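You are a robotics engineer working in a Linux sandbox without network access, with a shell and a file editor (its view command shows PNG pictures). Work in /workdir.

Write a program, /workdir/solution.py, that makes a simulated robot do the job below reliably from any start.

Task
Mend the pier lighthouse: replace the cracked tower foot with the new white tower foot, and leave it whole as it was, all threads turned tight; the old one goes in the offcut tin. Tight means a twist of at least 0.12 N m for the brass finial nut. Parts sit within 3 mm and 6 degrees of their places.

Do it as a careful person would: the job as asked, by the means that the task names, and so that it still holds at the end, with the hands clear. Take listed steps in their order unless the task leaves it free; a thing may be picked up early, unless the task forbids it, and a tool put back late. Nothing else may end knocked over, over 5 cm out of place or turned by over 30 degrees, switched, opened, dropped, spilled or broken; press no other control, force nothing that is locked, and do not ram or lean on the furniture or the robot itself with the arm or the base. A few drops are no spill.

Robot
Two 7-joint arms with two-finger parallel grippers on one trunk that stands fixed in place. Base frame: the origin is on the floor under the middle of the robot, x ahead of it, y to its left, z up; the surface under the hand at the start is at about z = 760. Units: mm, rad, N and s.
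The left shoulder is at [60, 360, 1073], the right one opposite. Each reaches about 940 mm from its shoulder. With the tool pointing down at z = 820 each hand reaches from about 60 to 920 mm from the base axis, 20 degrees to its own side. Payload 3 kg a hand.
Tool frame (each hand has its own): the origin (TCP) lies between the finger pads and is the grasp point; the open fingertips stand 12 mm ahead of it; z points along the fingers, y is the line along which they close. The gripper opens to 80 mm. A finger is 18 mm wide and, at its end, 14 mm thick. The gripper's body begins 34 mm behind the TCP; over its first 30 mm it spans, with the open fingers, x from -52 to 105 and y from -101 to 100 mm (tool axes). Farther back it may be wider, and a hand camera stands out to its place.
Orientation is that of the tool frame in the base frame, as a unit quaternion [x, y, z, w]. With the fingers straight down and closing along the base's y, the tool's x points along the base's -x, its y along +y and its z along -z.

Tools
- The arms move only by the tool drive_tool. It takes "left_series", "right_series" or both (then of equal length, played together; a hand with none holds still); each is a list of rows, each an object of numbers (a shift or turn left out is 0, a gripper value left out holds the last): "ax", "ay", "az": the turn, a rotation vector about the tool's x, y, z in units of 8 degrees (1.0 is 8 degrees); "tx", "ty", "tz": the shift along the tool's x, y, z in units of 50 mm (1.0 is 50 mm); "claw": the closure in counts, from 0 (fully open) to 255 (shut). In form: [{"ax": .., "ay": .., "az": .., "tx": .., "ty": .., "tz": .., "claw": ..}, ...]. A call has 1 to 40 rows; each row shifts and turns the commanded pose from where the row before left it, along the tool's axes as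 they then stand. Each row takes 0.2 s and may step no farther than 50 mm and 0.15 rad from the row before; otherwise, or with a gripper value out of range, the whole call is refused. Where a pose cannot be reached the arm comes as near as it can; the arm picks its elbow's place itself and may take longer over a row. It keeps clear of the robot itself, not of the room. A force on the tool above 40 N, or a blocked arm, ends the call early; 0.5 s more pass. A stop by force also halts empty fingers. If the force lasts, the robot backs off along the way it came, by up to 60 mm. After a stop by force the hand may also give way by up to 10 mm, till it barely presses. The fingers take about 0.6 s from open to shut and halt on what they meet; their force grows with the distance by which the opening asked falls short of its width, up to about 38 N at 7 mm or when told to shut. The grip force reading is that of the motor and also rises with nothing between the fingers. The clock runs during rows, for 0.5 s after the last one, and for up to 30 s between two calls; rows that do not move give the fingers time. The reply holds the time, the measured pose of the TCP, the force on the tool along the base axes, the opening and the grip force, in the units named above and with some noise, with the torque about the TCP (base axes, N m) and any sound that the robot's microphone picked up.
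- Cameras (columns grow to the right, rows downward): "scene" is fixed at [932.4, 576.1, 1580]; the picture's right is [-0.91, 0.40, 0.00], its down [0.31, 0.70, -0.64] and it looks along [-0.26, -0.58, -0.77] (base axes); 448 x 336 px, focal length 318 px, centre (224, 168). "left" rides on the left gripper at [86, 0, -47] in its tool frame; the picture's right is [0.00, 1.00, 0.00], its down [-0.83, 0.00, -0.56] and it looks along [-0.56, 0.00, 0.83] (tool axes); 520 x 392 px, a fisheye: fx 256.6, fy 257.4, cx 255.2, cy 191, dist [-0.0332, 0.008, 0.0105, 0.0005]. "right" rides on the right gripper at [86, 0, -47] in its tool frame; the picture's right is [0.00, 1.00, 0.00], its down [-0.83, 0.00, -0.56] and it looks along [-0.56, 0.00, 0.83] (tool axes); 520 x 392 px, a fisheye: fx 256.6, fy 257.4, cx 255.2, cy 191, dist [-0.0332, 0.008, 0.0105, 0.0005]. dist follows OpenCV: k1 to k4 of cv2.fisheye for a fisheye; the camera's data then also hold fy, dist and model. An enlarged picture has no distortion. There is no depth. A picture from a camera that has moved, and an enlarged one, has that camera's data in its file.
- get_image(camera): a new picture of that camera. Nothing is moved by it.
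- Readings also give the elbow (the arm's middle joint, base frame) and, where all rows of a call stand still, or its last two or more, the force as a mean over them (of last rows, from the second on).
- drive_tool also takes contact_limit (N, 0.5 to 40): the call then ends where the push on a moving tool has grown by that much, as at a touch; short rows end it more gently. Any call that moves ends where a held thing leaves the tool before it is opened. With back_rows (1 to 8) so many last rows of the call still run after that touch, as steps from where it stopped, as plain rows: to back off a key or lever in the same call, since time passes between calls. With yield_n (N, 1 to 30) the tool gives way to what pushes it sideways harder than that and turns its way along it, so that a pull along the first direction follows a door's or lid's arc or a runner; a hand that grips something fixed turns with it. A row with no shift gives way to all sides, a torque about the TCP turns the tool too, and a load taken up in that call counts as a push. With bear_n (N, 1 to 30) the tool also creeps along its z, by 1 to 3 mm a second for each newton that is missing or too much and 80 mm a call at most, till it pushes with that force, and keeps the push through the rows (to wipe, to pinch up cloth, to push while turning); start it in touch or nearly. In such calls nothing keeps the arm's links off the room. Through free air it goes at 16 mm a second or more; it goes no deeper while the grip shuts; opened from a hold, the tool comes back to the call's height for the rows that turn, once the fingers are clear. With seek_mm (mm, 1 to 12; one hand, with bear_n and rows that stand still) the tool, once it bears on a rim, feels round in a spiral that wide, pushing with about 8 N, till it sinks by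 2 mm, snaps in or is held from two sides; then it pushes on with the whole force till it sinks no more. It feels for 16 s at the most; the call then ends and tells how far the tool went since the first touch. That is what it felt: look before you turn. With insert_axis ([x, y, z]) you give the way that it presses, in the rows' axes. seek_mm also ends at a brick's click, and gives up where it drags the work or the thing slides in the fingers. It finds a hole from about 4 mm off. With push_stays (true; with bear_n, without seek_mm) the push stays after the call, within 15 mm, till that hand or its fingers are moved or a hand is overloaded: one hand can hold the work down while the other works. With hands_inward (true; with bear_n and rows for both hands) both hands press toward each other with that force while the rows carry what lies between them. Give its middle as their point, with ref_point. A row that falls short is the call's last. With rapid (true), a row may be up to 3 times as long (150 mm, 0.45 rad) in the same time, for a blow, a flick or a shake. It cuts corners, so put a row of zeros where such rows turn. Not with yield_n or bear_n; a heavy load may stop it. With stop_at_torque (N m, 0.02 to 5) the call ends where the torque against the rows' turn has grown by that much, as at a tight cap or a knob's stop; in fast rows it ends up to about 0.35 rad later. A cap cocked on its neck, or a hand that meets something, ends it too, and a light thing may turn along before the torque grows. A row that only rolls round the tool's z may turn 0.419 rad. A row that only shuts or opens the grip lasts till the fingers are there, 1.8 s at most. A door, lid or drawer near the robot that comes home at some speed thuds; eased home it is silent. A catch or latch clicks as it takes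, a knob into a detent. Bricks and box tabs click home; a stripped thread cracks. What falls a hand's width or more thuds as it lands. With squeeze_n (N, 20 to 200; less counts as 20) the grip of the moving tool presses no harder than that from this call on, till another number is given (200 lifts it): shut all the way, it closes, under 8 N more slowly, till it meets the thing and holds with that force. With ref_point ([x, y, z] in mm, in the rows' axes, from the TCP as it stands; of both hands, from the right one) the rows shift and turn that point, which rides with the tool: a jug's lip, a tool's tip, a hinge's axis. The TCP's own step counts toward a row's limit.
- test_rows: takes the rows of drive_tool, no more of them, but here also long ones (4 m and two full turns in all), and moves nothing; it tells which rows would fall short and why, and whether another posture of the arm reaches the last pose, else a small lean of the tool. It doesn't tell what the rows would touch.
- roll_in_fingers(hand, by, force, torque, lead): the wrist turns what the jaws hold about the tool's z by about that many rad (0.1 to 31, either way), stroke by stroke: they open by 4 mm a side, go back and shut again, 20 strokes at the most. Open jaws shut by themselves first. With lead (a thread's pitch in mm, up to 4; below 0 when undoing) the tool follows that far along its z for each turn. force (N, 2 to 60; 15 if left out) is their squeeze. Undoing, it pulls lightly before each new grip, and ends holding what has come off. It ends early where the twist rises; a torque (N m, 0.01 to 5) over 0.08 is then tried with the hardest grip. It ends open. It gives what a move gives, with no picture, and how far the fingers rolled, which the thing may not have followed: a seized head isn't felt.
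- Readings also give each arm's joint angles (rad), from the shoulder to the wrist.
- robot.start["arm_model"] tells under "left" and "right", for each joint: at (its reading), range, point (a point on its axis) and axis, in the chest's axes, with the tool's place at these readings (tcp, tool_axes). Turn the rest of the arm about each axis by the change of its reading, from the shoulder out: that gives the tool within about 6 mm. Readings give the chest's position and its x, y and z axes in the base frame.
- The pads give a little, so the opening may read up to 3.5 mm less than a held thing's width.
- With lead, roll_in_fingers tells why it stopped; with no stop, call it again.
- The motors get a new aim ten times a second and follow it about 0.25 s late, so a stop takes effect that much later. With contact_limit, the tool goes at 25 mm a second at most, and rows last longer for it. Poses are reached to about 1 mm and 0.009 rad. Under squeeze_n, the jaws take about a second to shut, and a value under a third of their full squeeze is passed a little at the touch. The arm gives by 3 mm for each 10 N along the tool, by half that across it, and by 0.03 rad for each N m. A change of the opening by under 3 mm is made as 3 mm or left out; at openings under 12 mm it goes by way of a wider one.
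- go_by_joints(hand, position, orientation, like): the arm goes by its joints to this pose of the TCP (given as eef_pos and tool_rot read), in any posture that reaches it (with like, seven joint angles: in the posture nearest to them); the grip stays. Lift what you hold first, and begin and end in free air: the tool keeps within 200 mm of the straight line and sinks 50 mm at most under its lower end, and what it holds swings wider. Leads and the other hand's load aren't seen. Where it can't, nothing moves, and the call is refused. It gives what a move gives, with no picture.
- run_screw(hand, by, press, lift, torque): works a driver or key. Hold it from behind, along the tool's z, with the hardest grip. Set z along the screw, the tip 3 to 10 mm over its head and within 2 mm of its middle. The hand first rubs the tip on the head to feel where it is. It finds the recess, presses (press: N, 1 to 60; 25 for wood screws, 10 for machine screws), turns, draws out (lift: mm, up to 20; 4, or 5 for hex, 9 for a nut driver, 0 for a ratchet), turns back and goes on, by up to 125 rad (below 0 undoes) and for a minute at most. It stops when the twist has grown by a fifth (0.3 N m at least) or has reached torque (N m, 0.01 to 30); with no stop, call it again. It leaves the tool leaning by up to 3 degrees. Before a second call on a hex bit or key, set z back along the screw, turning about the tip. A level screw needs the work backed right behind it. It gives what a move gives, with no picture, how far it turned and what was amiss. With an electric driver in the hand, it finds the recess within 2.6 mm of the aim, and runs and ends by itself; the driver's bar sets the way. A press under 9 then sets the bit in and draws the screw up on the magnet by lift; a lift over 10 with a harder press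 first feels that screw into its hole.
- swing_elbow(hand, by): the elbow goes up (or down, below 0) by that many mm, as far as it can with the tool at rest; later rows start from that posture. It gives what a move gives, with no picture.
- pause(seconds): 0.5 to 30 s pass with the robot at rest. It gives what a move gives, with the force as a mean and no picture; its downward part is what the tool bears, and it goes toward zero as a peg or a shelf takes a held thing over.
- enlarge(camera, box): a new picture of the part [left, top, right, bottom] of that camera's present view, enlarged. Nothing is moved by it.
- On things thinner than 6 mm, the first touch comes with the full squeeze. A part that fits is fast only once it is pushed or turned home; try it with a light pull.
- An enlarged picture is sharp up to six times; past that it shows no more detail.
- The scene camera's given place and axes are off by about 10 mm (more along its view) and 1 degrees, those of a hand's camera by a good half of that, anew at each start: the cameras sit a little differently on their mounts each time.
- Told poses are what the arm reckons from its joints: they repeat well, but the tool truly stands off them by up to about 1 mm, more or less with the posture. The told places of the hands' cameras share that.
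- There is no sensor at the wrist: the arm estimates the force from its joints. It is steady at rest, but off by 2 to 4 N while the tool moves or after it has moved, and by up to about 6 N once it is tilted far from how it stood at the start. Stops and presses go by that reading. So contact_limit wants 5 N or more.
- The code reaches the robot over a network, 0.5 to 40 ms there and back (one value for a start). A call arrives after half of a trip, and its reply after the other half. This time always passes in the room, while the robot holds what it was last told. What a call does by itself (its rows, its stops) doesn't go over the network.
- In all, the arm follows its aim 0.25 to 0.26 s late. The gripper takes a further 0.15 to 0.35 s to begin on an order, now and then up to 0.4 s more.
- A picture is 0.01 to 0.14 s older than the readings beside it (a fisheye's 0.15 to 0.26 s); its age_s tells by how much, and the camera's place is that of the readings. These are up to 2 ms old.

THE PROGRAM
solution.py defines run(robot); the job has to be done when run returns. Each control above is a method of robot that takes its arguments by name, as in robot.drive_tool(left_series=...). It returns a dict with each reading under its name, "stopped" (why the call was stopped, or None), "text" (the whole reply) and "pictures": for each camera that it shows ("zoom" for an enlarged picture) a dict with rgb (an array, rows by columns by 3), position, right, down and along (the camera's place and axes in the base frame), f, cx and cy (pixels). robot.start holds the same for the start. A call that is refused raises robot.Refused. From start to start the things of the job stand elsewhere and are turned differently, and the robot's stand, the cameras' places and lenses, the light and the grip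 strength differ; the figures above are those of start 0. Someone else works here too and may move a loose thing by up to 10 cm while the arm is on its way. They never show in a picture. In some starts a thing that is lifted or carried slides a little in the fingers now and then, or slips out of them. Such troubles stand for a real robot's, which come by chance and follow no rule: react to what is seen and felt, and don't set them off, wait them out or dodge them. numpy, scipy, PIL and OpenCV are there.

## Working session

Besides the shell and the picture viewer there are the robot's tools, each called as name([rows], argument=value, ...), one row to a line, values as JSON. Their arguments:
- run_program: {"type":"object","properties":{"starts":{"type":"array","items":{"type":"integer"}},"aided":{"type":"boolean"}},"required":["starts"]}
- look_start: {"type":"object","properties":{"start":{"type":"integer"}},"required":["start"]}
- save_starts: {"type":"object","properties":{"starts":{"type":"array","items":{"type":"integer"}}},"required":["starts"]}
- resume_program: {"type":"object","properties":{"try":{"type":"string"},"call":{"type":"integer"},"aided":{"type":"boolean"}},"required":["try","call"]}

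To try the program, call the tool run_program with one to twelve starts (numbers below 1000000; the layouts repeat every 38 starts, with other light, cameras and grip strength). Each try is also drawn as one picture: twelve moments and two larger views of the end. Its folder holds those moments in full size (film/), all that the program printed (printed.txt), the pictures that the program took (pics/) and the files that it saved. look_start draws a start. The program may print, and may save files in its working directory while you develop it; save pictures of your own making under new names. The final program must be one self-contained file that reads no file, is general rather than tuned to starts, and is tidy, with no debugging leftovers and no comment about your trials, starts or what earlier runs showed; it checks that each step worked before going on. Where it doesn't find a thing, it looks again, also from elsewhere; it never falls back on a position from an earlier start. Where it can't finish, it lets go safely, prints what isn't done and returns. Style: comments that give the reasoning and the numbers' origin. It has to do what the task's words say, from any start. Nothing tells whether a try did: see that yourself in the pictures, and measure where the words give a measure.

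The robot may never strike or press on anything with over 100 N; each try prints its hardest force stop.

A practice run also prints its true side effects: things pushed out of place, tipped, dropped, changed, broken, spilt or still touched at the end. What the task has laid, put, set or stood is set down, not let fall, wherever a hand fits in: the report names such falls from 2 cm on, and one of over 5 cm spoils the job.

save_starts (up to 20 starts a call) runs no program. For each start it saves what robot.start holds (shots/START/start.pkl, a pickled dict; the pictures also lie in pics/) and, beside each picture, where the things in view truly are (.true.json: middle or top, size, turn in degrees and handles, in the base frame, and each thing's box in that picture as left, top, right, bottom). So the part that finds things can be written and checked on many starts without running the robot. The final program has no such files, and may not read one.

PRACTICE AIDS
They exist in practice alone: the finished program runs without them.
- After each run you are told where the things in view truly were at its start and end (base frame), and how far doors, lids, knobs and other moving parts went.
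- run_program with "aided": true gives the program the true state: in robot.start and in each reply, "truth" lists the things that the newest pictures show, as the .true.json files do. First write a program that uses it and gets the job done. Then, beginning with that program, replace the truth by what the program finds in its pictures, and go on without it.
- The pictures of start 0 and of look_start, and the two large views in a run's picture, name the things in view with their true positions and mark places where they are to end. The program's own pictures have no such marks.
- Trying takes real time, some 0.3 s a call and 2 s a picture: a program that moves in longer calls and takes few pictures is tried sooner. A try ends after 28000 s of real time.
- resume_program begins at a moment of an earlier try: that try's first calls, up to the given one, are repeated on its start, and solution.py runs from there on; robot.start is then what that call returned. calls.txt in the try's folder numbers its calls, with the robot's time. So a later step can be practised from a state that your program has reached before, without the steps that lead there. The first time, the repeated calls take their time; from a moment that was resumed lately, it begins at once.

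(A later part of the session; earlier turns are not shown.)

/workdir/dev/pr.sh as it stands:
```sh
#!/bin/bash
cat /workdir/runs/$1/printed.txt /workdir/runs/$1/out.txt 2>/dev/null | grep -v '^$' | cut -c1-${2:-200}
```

```bash
cd /workdir && cat src/a_base.py src/b3_shapes.py src/b4_find.py src/d_plan.py
```

```text
"""Mend the pier lighthouse.

The lighthouse is a stack of turned parts on a rod, held by a finial nut. One hand
unscrews the nut, stands the parts on free table, puts the cracked foot in the tin,
threads the new foot and the parts back on and turns the nut tight. Every place comes
from fitting the things' outlines to pictures from the hand's camera.
Lengths are in mm, angles in rad.
"""
from contextlib import suppress
from dataclasses import dataclass
from itertools import combinations

import cv2
import numpy as np
from scipy.ndimage import grey_closing, map_coordinates
from scipy.spatial.transform import Rotation

TABLE = 760.0
UP = np.array([0.0, 0.0, 1.0])
TURN = 2 * np.pi
YAWS = np.arange(24) * TURN / 24
CLEAR = TABLE + 210      # a TCP this high carries any part over the finial (156 tall)
LEAN = np.radians(43)    # so leant, the rod passes between the palm and the camera
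ASIDE = 33               # so far toward the camera, a held part doesn't hide what it is to go onto
CAMERA = np.array([86.0, 0.0, -47.0])   # in the tool frame, as given
GIVE = 0.3               # mm that the arm yields for each newton along the tool
STILL = [{"tx": 0.0}]


class Trouble(Exception):
    """The job can't be finished."""


class Setback(Trouble):
    """A step didn't work out, and is worth another go."""


class Blocked(Setback):
    """An arm didn't get where it was sent."""


def rotation(vector):
    return cv2.Rodrigues(np.asarray(vector, float))[0]


def rotation_vector(matrix):
    return Rotation.from_matrix(matrix).as_rotvec()


def facing(yaw, lean=0.0):
    """Fingers down, with the hand's body leaning off toward the direction yaw."""
    return rotation(yaw * UP) @ rotation([0, lean, 0]) @ np.diag([-1.0, 1.0, -1.0])


def yaw_of(rot):
    return np.arctan2(-rot[0, 1], rot[1, 1])


def towards(yaw):
    return np.array([np.cos(yaw), np.sin(yaw), 0.0])


def wrap(angle, period=TURN):
    return (angle + period / 2) % period - period / 2


def at(xy, z):
    return np.array([xy[0], xy[1], z], float)


def cage(xy, radius, low, high):
    """Points round an upright cylinder, its heights counted from the table."""
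    return [at(xy, TABLE + height) + radius * towards(side * TURN / 8) for height in (low, high) for side in range(8)]


def norm(vectors):
    return np.linalg.norm(vectors, axis=-1)


def ramp(x, zero, one):
    return np.clip((x - zero) / (one - zero), 0, 1)


def blur(image, sigma):
    return cv2.GaussianBlur(np.asarray(image, np.float32), (0, 0), sigma)


# -------------------------------------------------------------------------- the shapes
# All measured on enlarged pictures. The pier is a plate with an eight-sided plinth and two decks.

BORE = 2.9              # radius
RAILING = (22.5, 15)    # the gallery's top rail: radius and height
TIP = 145               # the rod's tip over the table
PIER_EDGES = [line((65, 32, 9), (-65, 32, 9), (-65, -32, 9), (65, -32, 9), (65, 32, 9), spacing=3),
              line(*[28.3 * towards(corner * TURN / 8) + 22 * UP for corner in range(9)], spacing=3),
              *[line((25 * end, 11, 21), (63 * end, 11, 21), (63 * end, -11, 21), (25 * end, -11, 21), spacing=3)
                for end in (-1, 1)]]
TIN_RIM = line(*[(54.5 * np.sign(np.cos(angle)), 34.5 * np.sign(np.sin(angle)), 28) + 10 * towards(angle)
                 for angle in (np.arange(25) + 0.5) * TURN / 24], spacing=3)
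TIN = Shape(edges=[TIN_RIM, TIN_RIM * (0.98, 0.98, 0.05)])     # its rim and its floor
ROD_TIP = Shape(((2.5, TIP - 8), (2.5, TIP - 1), (1.5, TIP)), [ring(2.5, TIP - 1), ring(1.5, TIP)])


def stacked(parts):
    return [(radius, part.seat + height) for part in parts for radius, height in part.outline]


def part_shape(part):
    corners = [*part.outline, (BORE, part.height)] + [RAILING] * (part is GALLERY)
    if part is NUT:     # its lowest corner is rounded off, and its top is closed
        corners = corners[1:-1]
    return Shape(part.outline, [ring(*corner) for corner in [*corners, (BORE, 0)]])


def tower_shape(parts):
    """The pier with these parts on its rod. The nut only hides things, since its height varies."""
    outline = stacked([part for part in parts if part is not NUT])
    corners = outline + [(RAILING[0], GALLERY.seat + RAILING[1])] * (GALLERY in parts)
    return Shape(outline, PIER_EDGES + [ring(*corner) for corner in corners], stacked(parts))


def waist(part, pose):
    """The middle of the stretch where a part is wide enough to be gripped."""
    heights = [height for radius, height in part.outline if radius > 0.82 * part.radius]
    return placed((min(heights) + max(heights)) / 2 * UP, pose)[0]


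def resting_poses(part, xy):
    """The ways in which a part can rest here: upright, on its head, or on a long side of its outline's hull."""
    corners = np.array([*part.outline] + [RAILING] * (part is GALLERY))
    ways = [(0, 0), (0, np.pi)]
    for low, high in combinations(corners, 2):
        out = np.array([high[1] - low[1], low[0] - high[0]])
        if norm(out) > 5 and ((corners - low) @ out).max() < 0.01:
            ways += [(yaw, np.arctan2(out[0], -out[1])) for yaw in YAWS]
    poses = []
    for direction, tilt in ways:
        pose = np.array([0, 0, TABLE + (corners @ [np.sin(tilt), -np.cos(tilt)]).max(), direction, tilt])
        poses.append(pose + [*(xy - waist(part, pose)[:2]), 0, 0, 0])
    return poses


def true_heading(view, part, pose, heading):
    """The heading nearest to the given one at which the part's dark marks lie as in the picture."""
    if not part.marks:
        return heading
    (radius, height), angles = part.marks, np.radians(np.arange(360))
    out = np.array([towards(angle) for angle in angles])
    points = placed(height * UP, pose) + radius * out + np.arange(-2, 3)[:, None, None] * UP
    facing_camera = (out * (view.camera()[0] - points[0])).sum(1)
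    level = np.log(view.colours(points).mean((0, 2)) + 10)
    dark = grey_closing(level, int(np.degrees(part.repeat) / 2), mode="wrap") - level
    wave = facing_camera.clip(0) * view.shows(points[0]) * dark * np.exp(1j * angles * TURN / part.repeat)
    return heading + wrap(np.angle(wave.sum()) * part.repeat / TURN - heading, part.repeat)


def calibrate(views, shape, pose):
    """Find how the camera truly sits on the hand, from views of a thing that stands still.
    The camera's shift turns with the hand and the thing's place doesn't, which tells them apart."""
    step, total = 3, 0
    shifts = around(np.zeros(5), (15, 15, 27, 21, 21), [step] * 5)      # three of the camera, two of the thing
    for view in views:
        scores = match(view, shape, around(pose, (36, 36, 36, 0, 0), [step] * 5), 0.7 * step).reshape(25, 25, 25)
        seeming = shifts[:, 3:] @ np.eye(2, 3) - shifts[:, :3] @ view.camera()[1].T
        total += map_coordinates(scores, (seeming.T + 36) / step, order=1)
    best = shifts[total.argmax()]
    views[0].arm.mount[:3], pose = best[:3], pose + [*best[3:], 0, 0, 0]
    for slack in (3, 1):
        pose = polish(views, shape, pose, (5, 5, 0, 0.1, 0), slack, (4, 4, 10, 1, 1, 1))
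    return pose, min(match(view, shape, pose[None], 0.3)[0] for view in views)


# ------------------------------------------------------------- searching wide pictures

SEA = (-1.35, -0.75, -0.5)      # the colour of the pier's plate, as with the parts


def plan_match(view, edges, directions=(0.0,), slack=2.0):
    """How well level edges lie on the picture's, for each of their directions and each place on the plan."""
    rgb, shown = plan_view(view, edges[0, 0, 2])
    shown = cv2.erode(shown.astype(np.uint8), np.ones((5, 5)))
    field = blur(edge_directions(rgb) * shown[..., None], slack / CELL)
    field /= np.maximum(norm(field), 0.7)[..., None]    # a whole faint outline beats half a strong one
    reach, layers = int(norm(edges[:, 0, :2]).max() / CELL) + 1, []
    for direction in directions:
        start, end = np.moveaxis(edges @ rotation(direction * UP).T, 1, 0)[..., :2]
        angle = 2 * np.arctan2(*(end - start).T[::-1])
        kernel = np.zeros((2 * reach + 1, 2 * reach + 1, 2), np.float32)
        np.add.at(kernel, tuple((start.T / CELL + reach).round().astype(int)), np.c_[np.cos(angle), -np.sin(angle)])
        layers.append(sum(cv2.filter2D(field[..., k], -1, kernel[..., k] / len(edges)) for k in (0, 1)))
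    return np.array(layers)


def wood_colour(view):
    """The table's colour at each place. Against it, the lamps and the camera's cast drop out."""
    level, bare = np.log(plan_view(view, 0)[0] + 10), bare_table(view)[0]
    return (blur(level * bare[..., None], 35) + np.median(level[bare], 0) / 1000) / (blur(bare, 35) + 0.001)[..., None]


def likeness(rgb, wood, colour):
    """How much pixels look like a colour; the stronger a colour, the more it varies."""
    off = np.log(rgb + 10) - wood - colour
    shade = off.mean(-1)
    return np.exp(-(norm(off - shade[..., None]) / (0.13 + 0.25 * np.ptp(colour))) ** 4
                  - (shade / (0.3 + 0.4 * abs(np.mean(colour)))) ** 4)


def patches(view, wood, colour, height, radius):
    """Where on the plan there is a patch of this colour and size at this height."""
    rgb, shown = plan_view(view, height)
    like = likeness(rgb, wood, colour) * shown
    return (blur(like, 0.5 * radius / CELL) - blur(like, 1.5 * radius / CELL)).clip(0)


def oblong_signs(view, outline):
    return plan_match(view, outline, np.arange(30) * np.pi / 30).max(0).clip(0) ** 3


def tin_signs(view):
    return oblong_signs(view, TIN_RIM)


def tower_signs(view, parts):
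    """The sea's colour, together with the outline of its plate or the green and the red of the tower."""
    wood = wood_colour(view)
    tower = sum(patches(view, wood, part.colour, part.seat + 8, part.radius)
                for part in (TOWER_TOP, ROOF, ROOF) if part in parts)
    return np.sqrt(patches(view, wood, SEA, 8, 60)) * (oblong_signs(view, PIER_EDGES[0]) + tower)


def part_signs(view, part):
    """A round edge of the part's size, best round a patch of its colour; in shade, white looks like the table."""
    radius, height = max(part.outline, key=lambda corner: corner[0] + corner[1] / 2)
    roundness = plan_match(view, ring(radius, height))[0].clip(0)
    return roundness ** 2 * (0.2 + patches(view, wood_colour(view), part.colour, height, radius))


def colour_share(view, part, pose):
    """How much of a part, if it had this pose, would have its colour."""
    points = placed(np.vstack([ring(0.6 * radius, height)[:, 0] for radius, height in part.outline]), pose)
    return likeness(view.colours(points[None]), on_plan(wood_colour(view), pose[:2]), part.colour).mean()


def peaks(layer, count):
    """The cells of the highest few summits on the plan, 30 mm apart or more."""
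    tops = np.argwhere((layer == cv2.dilate(layer, np.ones((31, 31)))) & (layer > 0))
    return sorted(map(tuple, tops), key=lambda cell: -layer[cell])[:count]


# --------------------------------------------------------------------------- the bench

def turns(pos, liked, lean, step=YAWS[1], cost=0.0):
    """Options (cost, TCP, orientation) for a hand at pos, turned from the liked yaw in such steps."""
    return [(cost + 0.8 * np.sqrt(abs(wrap(turn))), pos, facing(liked + turn, lean))
            for turn in np.arange(0, TURN - 0.01, step)]


class Bench:
    """What is known to be on the table, and where a hand has room among it."""

    def __init__(self):
        self.pier = self.tin = None             # their poses; the rod stands on the pier's middle
        self.stack = [OLD_FOOT, *UPPER_PARTS]   # on the rod, from below
        self.places = {}                        # the poses of the parts on the table or in the tin
        self.headings = {}                      # how these are turned about their axes
        self.bare_votes = self.all_votes = 0.0
        self.free = None                        # distance to the nearest thing; < 0 within things

    def note(self, view):
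        bare, weight = bare_table(view)
        self.bare_votes, self.all_votes = self.bare_votes + bare * weight, self.all_votes + weight
        bare = (self.bare_votes > 0.6 * self.all_votes + 0.01).astype(np.uint8)
        outside, inside = (cv2.distanceTransform(mask, cv2.DIST_L2, 5) for mask in (bare, 1 - bare))
        self.free = CELL * (outside - inside)

    def posts(self, but):
        """The known things as upright cylinders (x, y, radius, height), the rod and its stack first."""
        stack_height = OLD_FOOT.seat + sum(part.height for part in self.stack)
        posts = [(*self.pier[:2], 12, TIP + 10), (*self.pier[:2], 24, stack_height)]
        posts += [(*(self.pier[:3] + step * towards(self.pier[3]))[:2], 14, 24) for step in (-55, -35, 35, 55)]
        posts += [(x, y, 2, z - TABLE) for x, y, z in placed(TIN_RIM[::3, 0], self.tin)]
        posts += [(*waist(part, pose)[:2], part.radius, max(part.height, 16))
                  for part, pose in self.places.items() if part is not but]
        return np.array(posts)

    def crowding(self, balls, posts, pos):
        """A cost for coming within 15 mm of known things, and a milder one for the others,
        which are taken to be the taller the wider they are."""
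        if norm(pos[:2] - self.pier[:2]) < 10:      # working on the tower itself
            posts = posts[2:]
        beside = np.maximum(norm(balls[:, None, :2] - posts[:, :2]) - posts[:, 2], 0)
        above = np.maximum(balls[:, 2:3] - TABLE - posts[:, 3], 0)
        room = (np.hypot(beside, above) - balls[:, 3:]).min()
        unknown = (beside.min(1) > 45) & (norm(balls[:, :2] - pos[:2]) > 45)
        guessed = np.clip(10 - 2 * on_plan(self.free, balls[:, :2]), 0, 170) * unknown
        return (max(15 - room, 0) / 5) ** 2 + 3 * ramp(TABLE + guessed - balls[:, 2] + balls[:, 3], 0, 40).max()

    def stance(self, arm, part, options):
        """The TCP and orientation, among the options, that leave the hand and the arm's joints most room."""
        posts, best = self.posts(part), (np.inf, None, None)
        options = [(cost + self.crowding(hand_balls(pos, rot, part.width + 14), posts, pos), pos, rot)
                   for cost, pos, rot in options]
        for cost, pos, rot in sorted(options, key=lambda option: option[0]):
            if cost > best[0] - 0.2:
                break
            joints, room = arm.posture(pos, rot)
            if room > 0:
                room = min(room, arm.posture(at(pos + ASIDE * towards(yaw_of(rot)), CLEAR), rot)[1])
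            cost += 6 * ramp(room, 0.6, 0) ** 2 + 3 * self.crowding(arm.wrist_balls(joints), posts, pos)
            if room > 0 and cost < best[0]:
                best = cost, pos, rot
        if best[1] is None:
            raise Trouble("the %s hand can't reach the place of the %s" % (arm.name, part.name))
        return best[1:]

    def free_spots(self, arms, near):
        """The best few (cost, place) to stand a part: on bare table, apart, and in easy reach."""
        spots = PLAN[::10, ::10].reshape(-1, 2)
        room = 50 if len(arms) == 1 else 80     # at a hand-over, hands come from two sides
        cost = 20 * ramp(on_plan(self.free, spots), room, 10) ** 2 + norm(spots - near[:2]) / 250
        keep_off = [(self.pier, 130), (self.tin, 130)]
        for pose, apart in keep_off + [(pose, 120 if part is NEW_FOOT else 70) for part, pose in self.places.items()]:
            cost += 20 * ramp(norm(spots - pose[:2]), apart, apart - 25) ** 2
        for arm in arms:
            cost += 10 * ramp(np.abs(norm(spots - arm.shoulder[:2]) - 550), 200, 350) ** 2
        return [(cost[index], spots[index]) for index in np.argsort(cost)[:20]]
```

```bash
cd /workdir && cat src/c_arm.py src/e_survey.py
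```

```text
# ---------------------------------------------------------------------------- the arms

def hand_balls(pos, rot, opening):
    """Balls (x, y, z, radius) that cover the fingers, the palm, the box on its back,
    the camera and the hand's neck; sizes as given and as the other hand's camera sees them."""
    balls = [(0, side * (opening / 2 + out), z, 10) for side in (-1, 1) for out, z in ((5, 4), (12, -20))]
    balls += [(x, y, z, 12) for x in (-12, 12) for y in range(-90, 91, 18) for z in (-45, -85)]
    balls += [(-44, y, z, 10) for y in (-8, 8) for z in (-53, -76)]
    balls += [(95, 0, -66, 24), (0, 0, -135, 65), (0, 0, -190, 50), (0, 0, -240, 50)]
    balls = np.array(balls, float)
    return np.c_[pos + balls[:, :3] @ rot.T, balls[:, 3]]


class Arm:
    """One arm with its gripper and its camera."""

    def __init__(self, robot, name):
        self.robot, self.name = robot, name
        self.mount = np.zeros(6)    # how the camera truly sits, see View
        self.held = None            # the part in the fingers
        self.twist = 0.0            # its heading less the hand's
        self.lean = 0.0             # the hand's lean at which it is upright
        self.read(robot.start)
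        model, chest = robot.start["arm_model"][name], np.array(robot.start["chest position"])
        self.home = np.array(model["at"])
        self.low, self.high = np.array(model["range"]).T
        self.pivots, self.axes = np.array(model["point"]) + chest, np.array(model["axis"])
        self.home_pos, self.home_rot = np.array(model["tcp"]) + chest, np.array(model["tool_axes"]).T
        self.shoulder = self.pivots[1]
        self.easy_yaw = yaw_of(self.rot) + self.rolled - np.arctan2(*(self.pos - self.shoulder)[1::-1])

    def read(self, reply):
        self.pos = np.array(reply[self.name + "_eef_pos"])
        self.rot = Rotation.from_quat(reply[self.name + "_tool_rot"]).as_matrix()
        self.joints = np.array(reply[self.name + "_joint angles"])
        self.gap = reply[self.name + "_finger_gap"]

    def chain(self, joints):
        """The tool's pose and each joint's point and axis at these joint angles."""
        rot, shift, pivots, axes = np.eye(3), np.zeros(3), [], []
        for pivot, axis, angle in zip(self.pivots, self.axes, joints - self.home):
            pivots.append(rot @ pivot + shift)
            axes.append(rot @ axis)
            step = rotation(axis * angle)
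            shift, rot = shift + rot @ (pivot - step @ pivot), rot @ step
        return rot @ self.home_pos + shift, rot @ self.home_rot, np.array(pivots), np.array(axes)

    def posture(self, pos, rot):
        """Joint angles for a pose, elbow up, and their room to the limits (< 0: out of reach)."""
        middle, half = (self.low + self.high) / 2, (self.high - self.low) / 2
        best = self.joints, -1.0
        for roll in (-1.7, 1.7):
            joints = np.r_[self.home[:6], middle[6] + roll]
            for count in range(50):
                here, turned, pivots, axes = self.chain(joints)
                miss = np.r_[(pos - here) / 300, cv2.Rodrigues(rot @ turned.T)[0].ravel()]
                slope = np.vstack([np.cross(axes, here - pivots).T / 300, axes.T])
                inverse = slope.T @ np.linalg.inv(slope @ slope.T + 1e-3 * np.eye(6))
                wish = np.zeros(7)
                if count < 40:      # the last rounds only close the miss
                    wish = -0.5 * ((joints - middle) / half) ** 5
                    wish[:3] += np.cross(axes[:3], pivots[3] - pivots[:3])[:, 2] / 1000
                step = inverse @ (miss - slope @ wish) + wish
                joints = np.clip(joints + step / max(1, 2 * np.abs(step).max()), self.low, self.high)
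            # The elbow (joint 4) is straight at 0.47, well before its own limit.
            room = min((half - np.abs(joints - middle)).min(), abs(joints[3] - 0.47) + 0.05)
            if norm(miss) < 0.004 and room > best[1]:
                best = joints, room
        return best

    def nearest(self, pos):
        """The place nearest to this one where the upright hand has room to turn; it reaches to about 790 mm."""
        out = pos[:2] - self.shoulder[:2]
        return at(self.shoulder[:2] + out * np.clip(norm(out), 380, 755) / norm(out), pos[2])

    def wrist_balls(self, joints):
        """Balls (x, y, z, radius) that cover the wrist and the forearm, which bulges to one side."""
        _, _, pivots, axes = self.chain(joints)
        wrist, side = pivots[5], -axes[5]
        back = axes[4] * np.sign(axes[4] @ (pivots[3] - wrist))
        return np.array([[*(wrist + aside * side + behind * back), 52]
                         for aside, behind in ((-20, 0), (10, 0), (45, 0), (80, 0), (70, 60), (55, 120), (0, 200))])

    def rows(self, poses, step=45.0, long_way=False, pace=0.14):
        """Rows from the present pose through the given ones, in straight lines."""
        rows, pos, rot = [], self.pos, self.rot
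        for goal, goal_rot in poses:
            yaw = wrap(yaw_of(goal_rot) - yaw_of(rot))
            if long_way and abs(yaw) > 0.2:
                yaw -= TURN * np.sign(yaw)
            swing = rotation_vector(rotation(-yaw * UP) @ goal_rot @ rot.T)
            count = int(max(norm(goal - pos) / step, np.hypot(yaw, norm(swing)) / pace)) + 1
            stride, first = (goal - pos) / count, rot
            for share in np.arange(1, count + 1) / count:
                turned = rotation(share * yaw * UP) @ rotation(share * swing) @ first
                values = np.r_[rot.T @ stride / 50, np.degrees(rotation_vector(rot.T @ turned)) / 8]
                rows.append(dict(zip(("tx", "ty", "tz", "ax", "ay", "az"), values.tolist())))
                rot = turned
            pos = goal
        return rows

    def drive(self, rows, **options):
        """Play rows; False if they were cut short by a touch or by the arm's reach."""
        for first in range(0, len(rows), 40):
            reply = self.robot.drive_tool(**{self.name + "_series": rows[first:first + 40]}, **options)
            self.read(reply)
            if self.held and (self.gap < self.held.width / 2 or "left the tool" in reply["text"]):
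                part, self.held = self.held, None
                raise Setback("the %s slipped out of the fingers" % part.name)
            if reply["stopped"] or "out of reach" in reply["text"]:
                return False
        return True

    def move(self, pos, rot=None, step=45.0, long_way=False, **options):
        if not self.drive(self.rows([(pos, self.rot if rot is None else rot)], step, long_way), **options):
            raise Blocked("the %s arm was stopped on its way" % self.name)

    def rise(self, height):
        """Go straight up. If a joint runs out on the way, the hand turns and draws in a little to ease it."""
        if self.pos[2] < height - 2 and not self.drive(self.rows([(at(self.pos, height), self.rot)], 20.0)):
            eased = self.chain(np.clip(self.joints, self.low + 0.3, self.high - 0.3))[1]
            self.move(at(0.97 * self.pos + 0.03 * self.shoulder, height), eased, step=20.0)

    def swing(self, pos, rot, then=()):
        """Go to a pose, turning whichever way round lets the arm also reach the places to come."""
        for long_way in (False, True):
            rows = self.rows([(place, rot) for place in (pos, *then)], 120.0, long_way, pace=0.3)
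            if "every row is in reach" in self.robot.test_rows(**{self.name + "_series": rows})["text"]:
                self.move(pos, rot, long_way=long_way)
                return True
        return False

    def unwind(self, pos, rot, like):
        """Change the posture by a joint move. It may sag by 50 mm, so it is made that much higher."""
        self.swing(at(self.pos, max(self.pos[2], CLEAR + 50)), self.rot)
        try:
            self.read(self.robot.go_by_joints(
                hand=self.name, position=at(pos, max(pos[2], CLEAR + 50)).tolist(),
                orientation=Rotation.from_matrix(rot).as_quat().tolist(), like=like.tolist()))
        except self.robot.Refused:
            return False
        return True

    def travel(self, pos, rot, work=None):
        """Go to a pose over the top of things, in a posture that also gets down to the work and up again."""
        self.rise(CLEAR)
        work = pos if work is None else work
        # Upright, at half the reach and with the last joint mid-range, the hand can turn every way.
        bearing = np.arctan2(*(pos + self.pos - 2 * self.shoulder)[1::-1])
        hub = at(self.shoulder + 520 * towards(bearing), CLEAR + 50), facing(bearing + self.easy_yaw)
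        detours = (lambda: True,
                   lambda: self.swing(*hub) or self.unwind(*hub, self.posture(*hub)[0]),
                   lambda: self.unwind(pos, rot, self.posture(work, rot)[0]),
                   lambda: self.unwind(hub[0], rot, self.posture(work, rot)[0]))
        if not any(detour() and self.swing(pos, rot, (work, at(work, pos[2]))) for detour in detours):
            raise Blocked("the %s arm has no way to its place" % self.name)

    def feel_down(self, pos, rot, step=2.0):
        """Sink to pos or onto what is in the way; returns by how much it stays above pos."""
        touch = np.inf
        # Joint friction shifts the force reading by up to 8 N, so a touch is more, and is felt twice.
        while not self.drive(self.rows([(pos, rot)], step), contact_limit=9) and touch - self.pos[2] > 1:
            touch = self.pos[2]
            self.move(self.pos + 2 * UP, rot)
        return self.pos[2] - pos[2]

    def open(self, width):
        self.drive([{"claw": int(255 * (1 - min(width, 80) / 80))}])

    def shut(self):
        self.drive([{"claw": 255}])

    def grip(self, part, heading):
        """Shut the fingers on a part, and check by their opening that they have it."""
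        self.shut()
        if abs(self.gap - part.width) > 3:
            self.open(part.width + 16)
            raise Setback("the fingers missed the %s" % part.name)
        self.held, self.twist, self.lean = part, heading - yaw_of(self.rot), np.arcsin(self.rot[2, 0])

    def release(self, margin=16):
        self.held = None
        self.open(self.gap + margin)

    def roll(self, angle, advance=0.0):
        """Rows that roll about the fingers' axis (clockwise from above) and advance along it."""
        count = int(abs(angle) / 0.41) + 1
        return [{"az": float(np.degrees(angle) / 8 / count), "tz": float(advance / 50 / count)}] * count

    def wind(self, angle, torque, pitch):
        """Screw on what is between the fingers, and let go; True if it resisted with this torque."""
        reply = self.robot.roll_in_fingers(hand=self.name, by=angle, force=60, torque=torque, lead=pitch)
        self.read(reply)
        return "rose to the torque" in (reply["stopped"] or "")

    @property
    def rolled(self):
        """How far the last joint stands clockwise from the middle of its range."""
        return (self.joints[6] - (self.low[6] + self.high[6]) / 2) * np.sign(self.axes[6] @ self.home_rot[:, 2])

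    def rest(self):
        """Up and out to its own side, where the other arm has room."""
        place = at(self.shoulder * [1, 1.2, 1] + [340, 0, 0], TABLE + 340)
        if norm(self.pos - place) > 20:
            self.travel(place, facing(0))

    def look(self):
        """A wide picture. It lags by a quarter second, so the arm first stands still."""
        self.drive(STILL)
        return View(self.robot.get_image(camera=self.name)["pictures"][self.name], self)

    def look_at(self, points):
        """An enlarged picture that takes in these points."""
        self.drive(STILL)
        lens = dict(self.robot.start["pictures"][self.name], position=self.pos + self.rot @ CAMERA)
        turned = self.rot @ Rotation.from_quat(self.robot.start[self.name + "_tool_rot"]).as_matrix().T
        for axis in ("right", "down", "along"):
            lens[axis] = turned @ lens[axis]
        pixels, size = View(lens, self).project(np.array(points)), np.array(lens["rgb"].shape[1::-1])
        half = np.clip(np.ptp(pixels, axis=0).max() / 2, 44, size[1] / 2 - 1)     # sharp up to six times
        middle = np.clip((pixels.min(0) + pixels.max(0)) / 2, half, size - half)
        box = [int(side) for side in np.r_[middle - half, middle + half]]
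        return View(self.robot.enlarge(camera=self.name, box=box)["pictures"]["zoom"], self)


# ---------------------------------------------------------------------- finding things

REACH = 810     # from the shoulder; farther out a hand can't lean every way
LOOKOUTS = [np.array([x, y]) for x in (450, 800) for y in (-600, -250, 100, 450)]
# A thing that is there matches by about 0.6, and one that isn't by about 0.1.
# More is asked of a thing that is sought among lookalikes.
THERE, SURELY_THERE = 0.3, 0.4


class Eyes:
    """Finds the things with the hands' cameras and keeps the bench's knowledge of them up to date."""

    def __init__(self, arms, bench):
        self.arms, self.bench, self.active = arms, bench, arms[0]
        self.workers = arms     # after the survey, only those with a calibrated camera

    def use(self, arm):
        """One arm works at a time, with the other out of its way."""
        for other in self.arms:
            if other is not arm:
                other.rest()
        self.active = arm
        return arm

    def arm_for(self, place, liked):
        return min(self.workers, key=lambda arm: max(norm(place[:2] - arm.shoulder[:2]), REACH) - (arm is liked))

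    def look_over(self, spot, yaw):
        """A wide picture with the spot near its middle: the camera looks 34 degrees ahead of the fingers."""
        if not self.active.held:
            self.active.open(max(self.active.gap + 5, 38))      # the fingers may be shut on the rod
        arm = self.use(self.arm_for(spot, self.active))
        arm.travel(arm.nearest(at(spot, TABLE + 270) - 90 * towards(yaw)), facing(yaw))
        if not arm.held:
            arm.open(80)
        view = arm.look()
        self.bench.note(view)
        return view

    def likely_places(self, name, near, signs):
        """Yield (picture, place) from three sides of where a thing should be, then from all over the table."""
        lookouts = [(near[:2], yaw) for yaw in (0, 1.1, -1.1)]
        lookouts += [(spot, 0) for spot in sorted(LOOKOUTS, key=lambda spot: norm(spot - near[:2]))]
        for spot, yaw in lookouts:
            try:
                view = self.look_over(spot, yaw)
            except Blocked:
                continue
            for cell in peaks(signs(view) * np.exp(-(norm(PLAN - spot) / 350) ** 2), 8):
                yield view, PLAN[cell]
        raise Trouble("the %s is nowhere to be seen" % name)

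    def find_oblong(self, name, near, signs, shape, top, enough):
        """Find the pier or the tin. The first of them that a camera sees also serves to calibrate it."""
        for wide, xy in self.likely_places(name, near, signs):
            arm, raw = wide.arm, not wide.arm.mount.any()
            view = arm.look_at(cage(xy, 95, 0, top))
            poses = [standing(xy, 0, near[3] + turn) for turn in np.arange(-3, 3) * np.pi / 6]
            pose, score = fit(view, shape, poses, (27, 27, 27 * raw, 0.26, 0), 4.5)
            if score > enough and view.shows(placed(shape.edges[0][:, 0], pose)).mean() > 0.7:
                return self.calibrate_on(view, shape, standing(pose, 0, pose[3]), top) if raw else pose

    def calibrate_on(self, view, shape, pose, top):
        arm, views = view.arm, [view]
        arm.travel(arm.nearest(at(pose, CLEAR + 25)), facing(0))
        for roll, height in ((-2.35, 80), (-0.8, 25), (2.35, 80), (0.8, 25)):
            arm.move(at(arm.pos, TABLE + top + height))
            arm.drive(arm.roll(roll - arm.rolled))
            views.append(arm.look_at(cage(pose, 75, 0, 28) + cage(pose, 30, top, top)))
        pose, score = calibrate(views, shape, pose)
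        if score < THERE:
            arm.mount = np.zeros(6)
            raise Setback("the pictures for calibrating the %s camera disagree" % arm.name)
        return pose

    def find_tower(self):
        stack = self.bench.stack
        self.bench.pier = self.find_oblong("lighthouse", self.bench.pier, lambda view: tower_signs(view, stack),
                                           tower_shape(stack), NUT.seat + NUT.height, THERE)

    def find_tin(self):
        self.bench.tin = self.find_oblong("offcut tin", self.bench.tin, tin_signs, TIN, 80, SURELY_THERE)

    def survey(self, views):
        """Find everything, beginning with the first pictures, whose cameras disagree by some 20 mm."""
        def best_place(signs):
            layer = sum(blur(cv2.dilate(signs(view), np.ones((9, 9))), 3) for view in views)
            return standing(PLAN[np.unravel_index(layer.argmax(), layer.shape)])

        bench = self.bench
        for view in views:
            bench.note(view)
        bench.tin, bench.pier = best_place(tin_signs), best_place(lambda view: tower_signs(view, bench.stack))
        self.active = self.arm_for(bench.tin, self.active)      # if it can, one arm does it all
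        self.find_tower()
        self.find_tin()
        self.workers = [arm for arm in self.arms if arm.mount.any()]
        self.find_part(NEW_FOOT, bench.pier)

    def find_part(self, part, near):
        """Find a part that isn't where it was: back on the rod, or on the table whichever way up."""
        bench, shape, looked_at = self.bench, part_shape(part), None
        its_turn = part.seat == OLD_FOOT.seat + sum(below.height for below in bench.stack)
        for wide, xy in self.likely_places(part.name, near, lambda view: part_signs(view, part)):
            if its_turn and wide is not looked_at and norm(near[:2] - bench.pier[:2]) < 60:
                looked_at = wide
                if self.height_on_rod(wide.arm.look_at(cage(bench.pier, 30, 20, 160)), part) is not None:
                    return bench.stack.append(part)
            if any(norm(xy - pose[:2]) < 25 for pose in [bench.pier, *bench.places.values()]):
                continue
            view = wide.arm.look_at(cage(xy, part.radius + 20, 0, part.height))
            pose, score = fit(view, shape, resting_poses(part, xy), (15, 15, 0, 0, 0), 1.0, (5, 5, 0, 0.2, 0))
            if score > SURELY_THERE and colour_share(wide, part, pose) > 0.15:
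                bench.places[part] = pose
                return

    def watch_tower(self, arm, also=(), turned=(-0.3, 0, 0.3)):
        """Look at the tower, and also at some more points, from where the hand is. The pier is loose:
        it creeps while it is worked on, and may have turned by about one of the given angles."""
        bench = self.bench
        view = arm.look_at(cage(bench.pier, 26, 0, 160) + list(also))
        poses = [bench.pier + [0, 0, 0, turn, 0] for turn in turned]
        pose, score = fit(view, tower_shape(bench.stack), poses, (6, 6, 0, 0.15, 0))
        if score < THERE:
            self.find_tower()
            raise Setback("the pier wasn't where it had been")
        bench.pier = pose
        return view

    def height_on_rod(self, view, part):
        """How far over its seat a part sits on the rod; None if it isn't there. Held, it shows less of itself."""
        pose, score = fit(view, part_shape(part), standing(self.bench.pier, part.seat + 3), (1, 1, 6, 0, 0), 1.0)
        return pose[2] - TABLE - part.seat if score > (THERE / 2 if view.held else THERE) else None

    def watch_part(self, arm, part, pose):
        """The exact pose of a part that should lie under the open hand."""
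        view = arm.look_at(cage(waist(part, pose), 42, 0, part.height))
        upright = abs(pose[4]) < 0.4
        spans = (7.5, 7.5, 1, 0, 0) if upright else (7.5, 7.5, 3, 0.1, 0.03)
        pose, score = fit(view, part_shape(part), pose * [1, 1, 1, 1, not upright], spans)
        if score < THERE:
            raise Setback("the %s wasn't where it had been" % part.name)
        self.bench.headings[part] = true_heading(view, part, pose, self.bench.headings.get(part, self.bench.pier[3]))
        return pose


def held_pose(view, part):
    """How a part sits in the fingers, and how well that matches. It can slide along the pads and tilt
    between them; a tapered one can also tilt toward one of them."""
    shape, yaw, found = part_shape(part), yaw_of(view.rot), []
    undersides = around(-part.grip * UP, (9, 0, 7.5), (1.5, 1.5, 1.5))
    for tilt in np.linspace(-0.24, 0.24, 9):
        poses = np.array([[*place, yaw, tilt, 0] for place in placed(undersides, np.r_[view.pos, yaw, tilt])])
        doubt = (2, 2, 2, 0, 0.05, 0.05 * (part in (NEW_FOOT, TOWER_TOP)))
        found.append(polish([view], shape, poses[match(view, shape, poses, 1).argmax()], doubt))
    # Tilted into the line of sight, all its rings would match the top one. So the fits are
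    # compared by how much of the picture they account for; in doubt, less tilt wins.
    pose = max(found, key=lambda pose: explained(view, shape, pose) * (1 - norm(pose[4:])))
    return pose, match(view, shape, pose[None], 0.3)[0]
```

```bash
cd /workdir && cat src/b_vision.py src/b2_fit.py; cat dev/fault2.py dev/fs.sh dev/build.sh
```

```text
# --------------------------------------------------------------------------- the parts

@dataclass(frozen=True)
class Part:
    """A turned part; sizes were measured on enlarged pictures."""
    name: str
    outline: tuple      # corners (radius, height) from its underside up
    seat: float         # its underside in the lighthouse, over the table
    grip: float         # the TCP over its underside: the pads touch no other part
    width: float        # what the opening reads when it is held
    repeat: float       # it looks the same after this turn
    colour: tuple       # logarithms of its red, green and blue against the table's
    marks: tuple = ()   # radius and height of its dark windows or bars, which show how it is turned
    lean: float = LEAN

    @property
    def height(self):
        return self.outline[-1][1]

    @property
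    def radius(self):
        return max(radius for radius, _ in self.outline)


FOOT_OUTLINE = ((22, 0), (22, 8.3), (18.5, 36))
NUT_OUTLINE = ((7.6, 0), (10, 2.1), (10, 11), (2.8, 14.8), (1.4, 20))
OLD_FOOT = Part("cracked foot", FOOT_OUTLINE, 22, 30, 40.5, TURN / 6, (0.1, 0.05, -0.2))
NEW_FOOT = Part("new foot", FOOT_OUTLINE, 22, 30, 40.5, TURN / 6, (0.3, 0.37, 0.45), (19.7, 24.5))
TOWER_TOP = Part("red tower top", ((18.4, 0), (16, 30)), 58, 24, 33.5, TURN / 24, (0, -1.1, -1.1))
GALLERY = Part("gallery", ((20, 0), (23, 2), (23, 9)), 88, 15.5, 45, TURN / 16, (-1.2, -1.15, -1.05))
LANTERN = Part("lantern", ((13, 0), (13, 7.6), (13, 24)), 97, 23, 25, TURN / 8, (-1.3, -1.2, -1.1), (13, 12))
ROOF = Part("roof", ((17, 0), (17, 8), (3, 15)), 121, 15.5, 33, TURN / 24, (-0.9, -0.25, -0.4))
NUT = Part("finial nut", NUT_OUTLINE, 136, 13.5, 19, TURN / 20, (-0.4, -0.6, -1.45), lean=0.0)
UPPER_PARTS = [TOWER_TOP, GALLERY, LANTERN, ROOF, NUT]


# ------------------------------------------------------------------------ the pictures

class View:
    """A picture with its camera. A hand's camera sits a few mm off its given place:
    mount holds that shift and its turn (in 1/100 rad), both in the picture's axes."""

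    def __init__(self, picture, arm=None):
        self.lens, self.arm, self.fields = picture, arm, {}
        self.rgb = picture["rgb"].astype(np.float32)
        self.told_axes = Rotation.from_matrix(
            np.transpose([picture[axis] for axis in ("right", "down", "along")])).as_matrix()
        if arm:
            self.pos, self.rot, self.gap, self.held = arm.pos, arm.rot, arm.gap, arm.held

    def camera(self):
        if not self.arm:
            return np.array(self.lens["position"], float), self.told_axes
        shift, turn = self.arm.mount[:3], self.arm.mount[3:] / 100
        return self.pos + self.rot @ CAMERA + self.told_axes @ shift, self.told_axes @ rotation(turn)

    def project(self, points):
        (eye, axes), lens = self.camera(), self.lens
        x, y, z = np.moveaxis((points - eye) @ axes, -1, 0)
        if lens.get("model") == "fisheye":
            across = np.hypot(x, y) + 1e-9
            angle = np.arctan2(across, z)
            scale = angle * np.polyval([*lens["dist"][::-1], 1], angle ** 2) / across
        else:
            scale = 1 / np.maximum(z, 1)
        return np.stack([lens["cx"] + lens["f"] * x * scale,
                         lens["cy"] + lens.get("fy", lens["f"]) * y * scale], -1)

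    def shows(self, points):
        """Which points lie in the frame and aren't behind the fingers, the palm or a held part."""
        pixels = self.project(points)
        shown = ((pixels > 3) & (pixels < np.array(self.rgb.shape[1::-1]) - 4)).all(-1)
        if self.arm:
            eye, way = (self.camera()[0] - self.pos) @ self.rot, (points - self.camera()[0]) @ self.rot
            inner, outer = self.gap / 2 - 2, self.gap / 2 + 30
            for box in (((-12, inner, -40), (12, outer, 14)), ((-12, -outer, -40), (12, -inner, 14)),
                        ((-26, -105, -100), (26, 105, -31))):
                crossings = (np.array(box) - eye) / (way[..., None, :] + 1e-9)
                shown &= crossings.min(-2).max(-1).clip(0) > crossings.max(-2).min(-1).clip(None, 1)
            if self.held:
                to_part = (self.held.height / 2 - self.held.grip) * self.rot[2] - eye
                beside = norm(np.cross(way, to_part)) / norm(way) > self.held.radius + 2
                shown &= beside | (norm(way - to_part) < 40)
        return shown

    def colours(self, points):
        return sample(self.rgb, self.project(points))

    def pixel_size(self, point):
        return norm(point - self.camera()[0]) / self.lens["f"]

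    def edge_field(self, spread):
        """The picture's edge directions, spread by so many pixels and scaled back to full strength."""
        spread = round(spread, 1)
        if not self.fields:
            self.fields[0] = edge_directions(self.rgb)
        if spread not in self.fields:
            self.fields[spread] = blur(self.fields[0], spread) * np.hypot(spread, 1) / 2.5
        return self.fields[spread]


def edge_directions(rgb):
    """Cosine and sine of twice the edges' direction. Faint and strong edges count alike,
    so the light doesn't matter, and the grain, which runs all ways, cancels out."""
    level = np.log(blur(rgb, 1) + 25)
    x, y = cv2.Sobel(level, -1, 1, 0) / 8, cv2.Sobel(level, -1, 0, 1) / 8
    xx, xy, yy = (x * x).mean(2), (x * y).mean(2), (y * y).mean(2)
    return np.dstack([xx - yy, 2 * xy]) / (blur(xx + yy, 2.5) + 0.012 ** 2)[..., None]


def sample(image, pixels):
    """The image at a table of pixel places."""
    return cv2.remap(image, np.clip(pixels, -9, 999).astype(np.float32), None, cv2.INTER_LINEAR)


CELL = 2.0
PLAN = np.stack(np.meshgrid(np.arange(200, 1100, CELL), np.arange(-900, 900, CELL), indexing="ij"), -1)


def plan_view(view, height):
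    """The picture redrawn from above for one height over the table, and where it is valid."""
    points = np.dstack([PLAN, np.full(PLAN.shape[:2], TABLE + height)])
    return view.colours(points), view.shows(points)


def on_plan(layer, xy):
    cells = np.clip(((xy - PLAN[0, 0]) / CELL).round().astype(int), 0, np.array(layer.shape[:2]) - 1)
    return layer[cells[..., 0], cells[..., 1]]


def bare_table(view):
    """Where a picture shows bare table, its one big smooth patch, and how well it sees there."""
    rgb, shown = plan_view(view, 0)
    level = np.log(rgb + 15)
    rough = blur(np.abs(blur(level, 1) - blur(level, 4)).max(2), 2) > 0.028
    _, labels, stats, _ = cv2.connectedComponentsWithStats(rough.astype(np.uint8))
    rough &= stats[labels, cv2.CC_STAT_AREA] > 70       # smaller marks are the wood's own
    smooth = cv2.morphologyEx((shown & ~rough).astype(np.uint8), cv2.MORPH_OPEN, np.ones((5, 5)))
    _, labels = cv2.connectedComponents(smooth, connectivity=4)
    light = np.bincount(labels.ravel(), (rgb.mean(2) * smooth).ravel())
    eye = view.camera()[0]
    detail = view.lens["f"] * (eye[2] - TABLE) / (norm(PLAN - eye[:2]) ** 2 + (eye[2] - TABLE) ** 2)
    return labels == light.argmax(), shown * detail ** 2


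# ---------------------------------------------------------------------- outline fitting
# A pose is (x, y, z, direction, tilt): a thing's underside, and its axis tilted toward that
# direction. A held part has a sixth figure, its tilt to the side. Edges are pairs of points
# close together, in the thing's own frame.

def axes_of(poses):
    return Rotation.from_euler("ZYX"[:poses.shape[-1] - 3], poses[..., 3:]).as_matrix()


def placed(points, poses):
    """Points of a thing in the base frame, for one pose or for a table of poses."""
    return points @ np.swapaxes(axes_of(poses), -1, -2) + poses[..., None, :3]


def standing(xy, height=0.0, direction=0.0):
    return np.array([xy[0], xy[1], TABLE + height, direction, 0.0])


def line(*corners, spacing=2.0):
    edges = []
    for start, end in zip(np.array(corners[:-1], float), np.array(corners[1:], float)):
        count = int(norm(end - start) / spacing) + 1
        points = start + (np.arange(count)[:, None] + 0.5) / count * (end - start)
        edges.append(np.stack([points, points + (end - start) / 1000], 1))
    return np.vstack(edges)


def ring(radius, height):
    angles = np.linspace(0, TURN, int(6 + 3.5 * radius), endpoint=False)[:, None] + [0, 0.001]
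    return np.stack([radius * np.cos(angles), radius * np.sin(angles), np.full_like(angles, height)], -1)


class Shape:
    """What a camera sees of a thing: its edges, and the flanks of a turned body."""

    def __init__(self, outline=(), edges=(), cover=None):
        self.outline, self.edges = outline, edges
        self.cover = outline if cover is None else cover    # the turned body that hides edges

    def hidden(self, points, eye):
        if not len(self.cover):
            return np.zeros(len(points), bool)
        way = (eye - points) / norm(eye - points)[:, None]
        ray = points + np.arange(1, 160, 1.5)[:, None, None] * way
        radii, heights = np.transpose(self.cover)
        return (norm(ray[..., :2]) < np.interp(ray[..., 2], heights, radii, 0, 0) - 0.15).any(0)

    def seen(self, view, pose):
        """The edges in sight when the thing has about this pose."""
        eye = (view.camera()[0] - pose[:3]) @ axes_of(pose)
        edges = list(self.edges)
        for (low_radius, low), (high_radius, high) in zip(self.outline, self.outline[1:]):
            # A cone's flanks are where the line of sight grazes it.
            cosine = (low_radius + (high_radius - low_radius) / (high - low + 1e-6) * (eye[2] - low)) / norm(eye[:2])
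            if high - low > 2 and abs(cosine) < 1:
                for side in (-1, 1):
                    out = towards(np.arctan2(eye[1], eye[0]) + side * np.arccos(cosine))
                    edges.append(line(low_radius * out + low * UP, high_radius * out + high * UP))
        edges = np.vstack(edges)
        return edges[~self.hidden(edges[:, 0], eye) & view.shows(placed(edges[:, 0], pose))]


def drawn(view, edges, poses):
    """Where the edges fall in the picture, and their normals there."""
    pixels = view.project(placed(edges[:, 0], poses))
    along = view.project(placed(edges[:, 1], poses)) - pixels
    return pixels, along[..., ::-1] * [1, -1] / (norm(along)[..., None] + 1e-12)


def response(field, pixels, normals):
    """How clearly the picture has edges with these normals at these places."""
    found, (x, y) = sample(field, pixels), np.moveaxis(normals, -1, 0)
    return found[..., 0] * (x * x - y * y) + found[..., 1] * 2 * x * y


def match(view, shape, poses, slack):
    """For poses alike, how well the shape's edges lie on the picture's, give or take slack mm."""
    middle = poses[len(poses) // 2]
    edges = shape.seen(view, middle)
    if len(edges) < 12:
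        return np.zeros(len(poses))
    field = view.edge_field(slack / view.pixel_size(middle[:3]))
    return np.concatenate([response(field, *drawn(view, edges, some)).mean(1)
                           for some in np.array_split(poses, len(poses) // 500 + 1)])


def evidence(view, shape, pose):
    """For each edge in sight: its place in the picture (in mm), its normal, and how clearly it is there."""
    size, edges = view.pixel_size(pose[:3]), shape.seen(view, pose)
    if len(edges) < 12:
        return np.eye(2), np.eye(2), np.zeros(2)
    pixels, normals = drawn(view, edges, pose)
    return pixels * size, normals, response(view.edge_field(0.3 / size), pixels[None], normals)[0]


def sureness(view, shape, pose):
    """The match in the direction where it is worst: edges that all run one way prove nothing."""
    _, normals, clear = evidence(view, shape, pose)
    return np.linalg.eigvals(np.linalg.solve(normals.T @ normals + np.eye(2), normals.T * clear @ normals)).real.min()


def explained(view, shape, pose):
    """How much of the picture's edges a pose accounts for; lines that fall together count once."""
    places, _, clear = evidence(view, shape, pose)
    return (clear / np.exp(-(norm(places[:, None] - places) / 2) ** 2).sum(1)).sum()


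def around(pose, spans, steps):
    """A grid of poses up to spans away."""
    ranges = [np.arange(-(span // step), span // step + 1) * step for span, step in zip(spans, steps)]
    return pose + np.stack(np.meshgrid(*ranges, indexing="ij"), -1).reshape(-1, len(pose))


def search(view, shape, pose, spans, step):
    """The best pose on a grid of this step; a turn counts by the way of a point 40 mm out."""
    poses = around(pose, spans, [step, step, step, step / 40, step / 40])
    return poses[match(view, shape, poses, 0.7 * step).argmax()]


def polish(views, shape, pose, doubt, slack=1.2, mount_doubt=np.zeros(6)):
    """Draw a shape onto the nearest edges of the pictures by least squares, with ever less slack.
    Doubt says how far each figure of the pose, or of the camera's mount, may be off."""
    arm, doubt = views[0].arm, np.diag(np.r_[doubt, mount_doubt])
    first, ways = np.r_[pose, arm.mount], doubt[doubt.any(1)]
    shares = np.zeros(len(ways))

    def adopt(some):
        values = first + some @ ways
        arm.mount = values[-6:]
        return values[:-6]

    for width in np.geomspace(slack, 0.25, 16):
        stiffness, pull = np.eye(len(ways)), -shares
        for view in views:
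            pose = adopt(shares)
            edges = shape.seen(view, pose)
            if len(edges) < 12:
                continue
            pixels, normals = drawn(view, edges, pose)
            steps = np.linspace(-2.5, 2.5, 31)[:, None]
            offsets = steps * max(width / view.pixel_size(pose[:3]), 1.2)
            weights = response(view.edge_field(0), pixels + offsets[..., None] * normals, normals)
            weights = weights.clip(0) ** 2 * np.exp(-steps ** 2 / 2) / 15
            slopes = np.array([((drawn(view, edges, adopt(shares + nudge))[0] - pixels) * normals).sum(1) * 1000
                               for nudge in np.eye(len(ways)) / 1000])
            stiffness += slopes * weights.sum(0) @ slopes.T
            pull = pull + slopes @ (weights * offsets).sum(0)
        shares = shares + np.linalg.solve(stiffness, pull)
    return adopt(shares)


def fit(view, shape, poses, spans, step=1.5, doubt=None):
    """The pose that matches best within about spans of any of the given ones, and how well it does."""
    rough = [search(view, shape, pose, spans, step) for pose in np.atleast_2d(poses)]
    rough.sort(key=lambda pose: -match(view, shape, pose[None], 0.7 * step)[0])
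    fine = [polish([view], shape, pose, doubt or spans, step) for pose in rough[:12]]
    return max(((pose, sureness(view, shape, pose)) for pose in fine), key=lambda pair: pair[1])



COUNT = {}
def inject(s, name, k):
    if name != 'drive_tool' or not s.tag.startswith('put_on/thread/approach'): return
    key = [a for a in k if 'series' in a][0]; part = s.tag.split(':')[1]
    if s.log[-1][4] != 'test_rows' or COUNT.get(part, 0) >= {'finial nut': 3, 'roof': 2, 'gallery': 2, 'lantern': 1}.get(part, 0): return
    COUNT[part] = COUNT.get(part, 0) + 1
    rng = np.random.default_rng(len(s.log)); say('DROP', s.tag, s.last[key[:-6] + 'eef_pos'])
    a, b = rng.uniform(-.7, .7), rng.uniform(-.7, .7)
    for rows in ([{'ax': a, 'ay': b}] * 4, [{'claw': 0}], [{'ax': -a, 'ay': -b}] * 4, [{'claw': 255}]): s.r.drive_tool(**{key: rows})
HOOK.append(inject)
#!/bin/bash
cd /workdir; for d in runs/$1_*; do r=${d#runs/}; echo; echo "== $r"; dev/pr.sh $r 900 | grep -E "Trying|DROP|END|Stopped|Error|found |force" | grep -v "slipped out\|refused\|found new foot" | sed -E 's/.*DROP.*:([a-z ]+) \[.*/\nDROP \1:/; s/.*found [a-z ]+\[ *(-?[0-9]+)\. +(-?[0-9]+)\. .* (-?[0-9]+)\.\] .* (-?[0-9]+)\.\]/[\1,\2 t\3|\4]/; s/Trying again: the //; s/(finial nut|roof|gallery|lantern|red tower top) ?//2; s/.*had to be stood up./up/; s/.*wasn.t where it had been./GONE/' | tr '\n' ' ' | sed 's/ DROP/\nDROP/g' | cut -c1-${2:-420}; done
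#!/bin/bash
cd /workdir; cat src/a_base.py src/b_vision.py src/b2_fit.py src/b3_shapes.py src/b4_find.py src/c_arm.py src/d_plan.py src/e_survey.py src/f_job.py "$@" > solution.py; python3 -m py_compile solution.py && wc -l solution.py; python3 -m pyflakes solution.py 2>/dev/null | head
```

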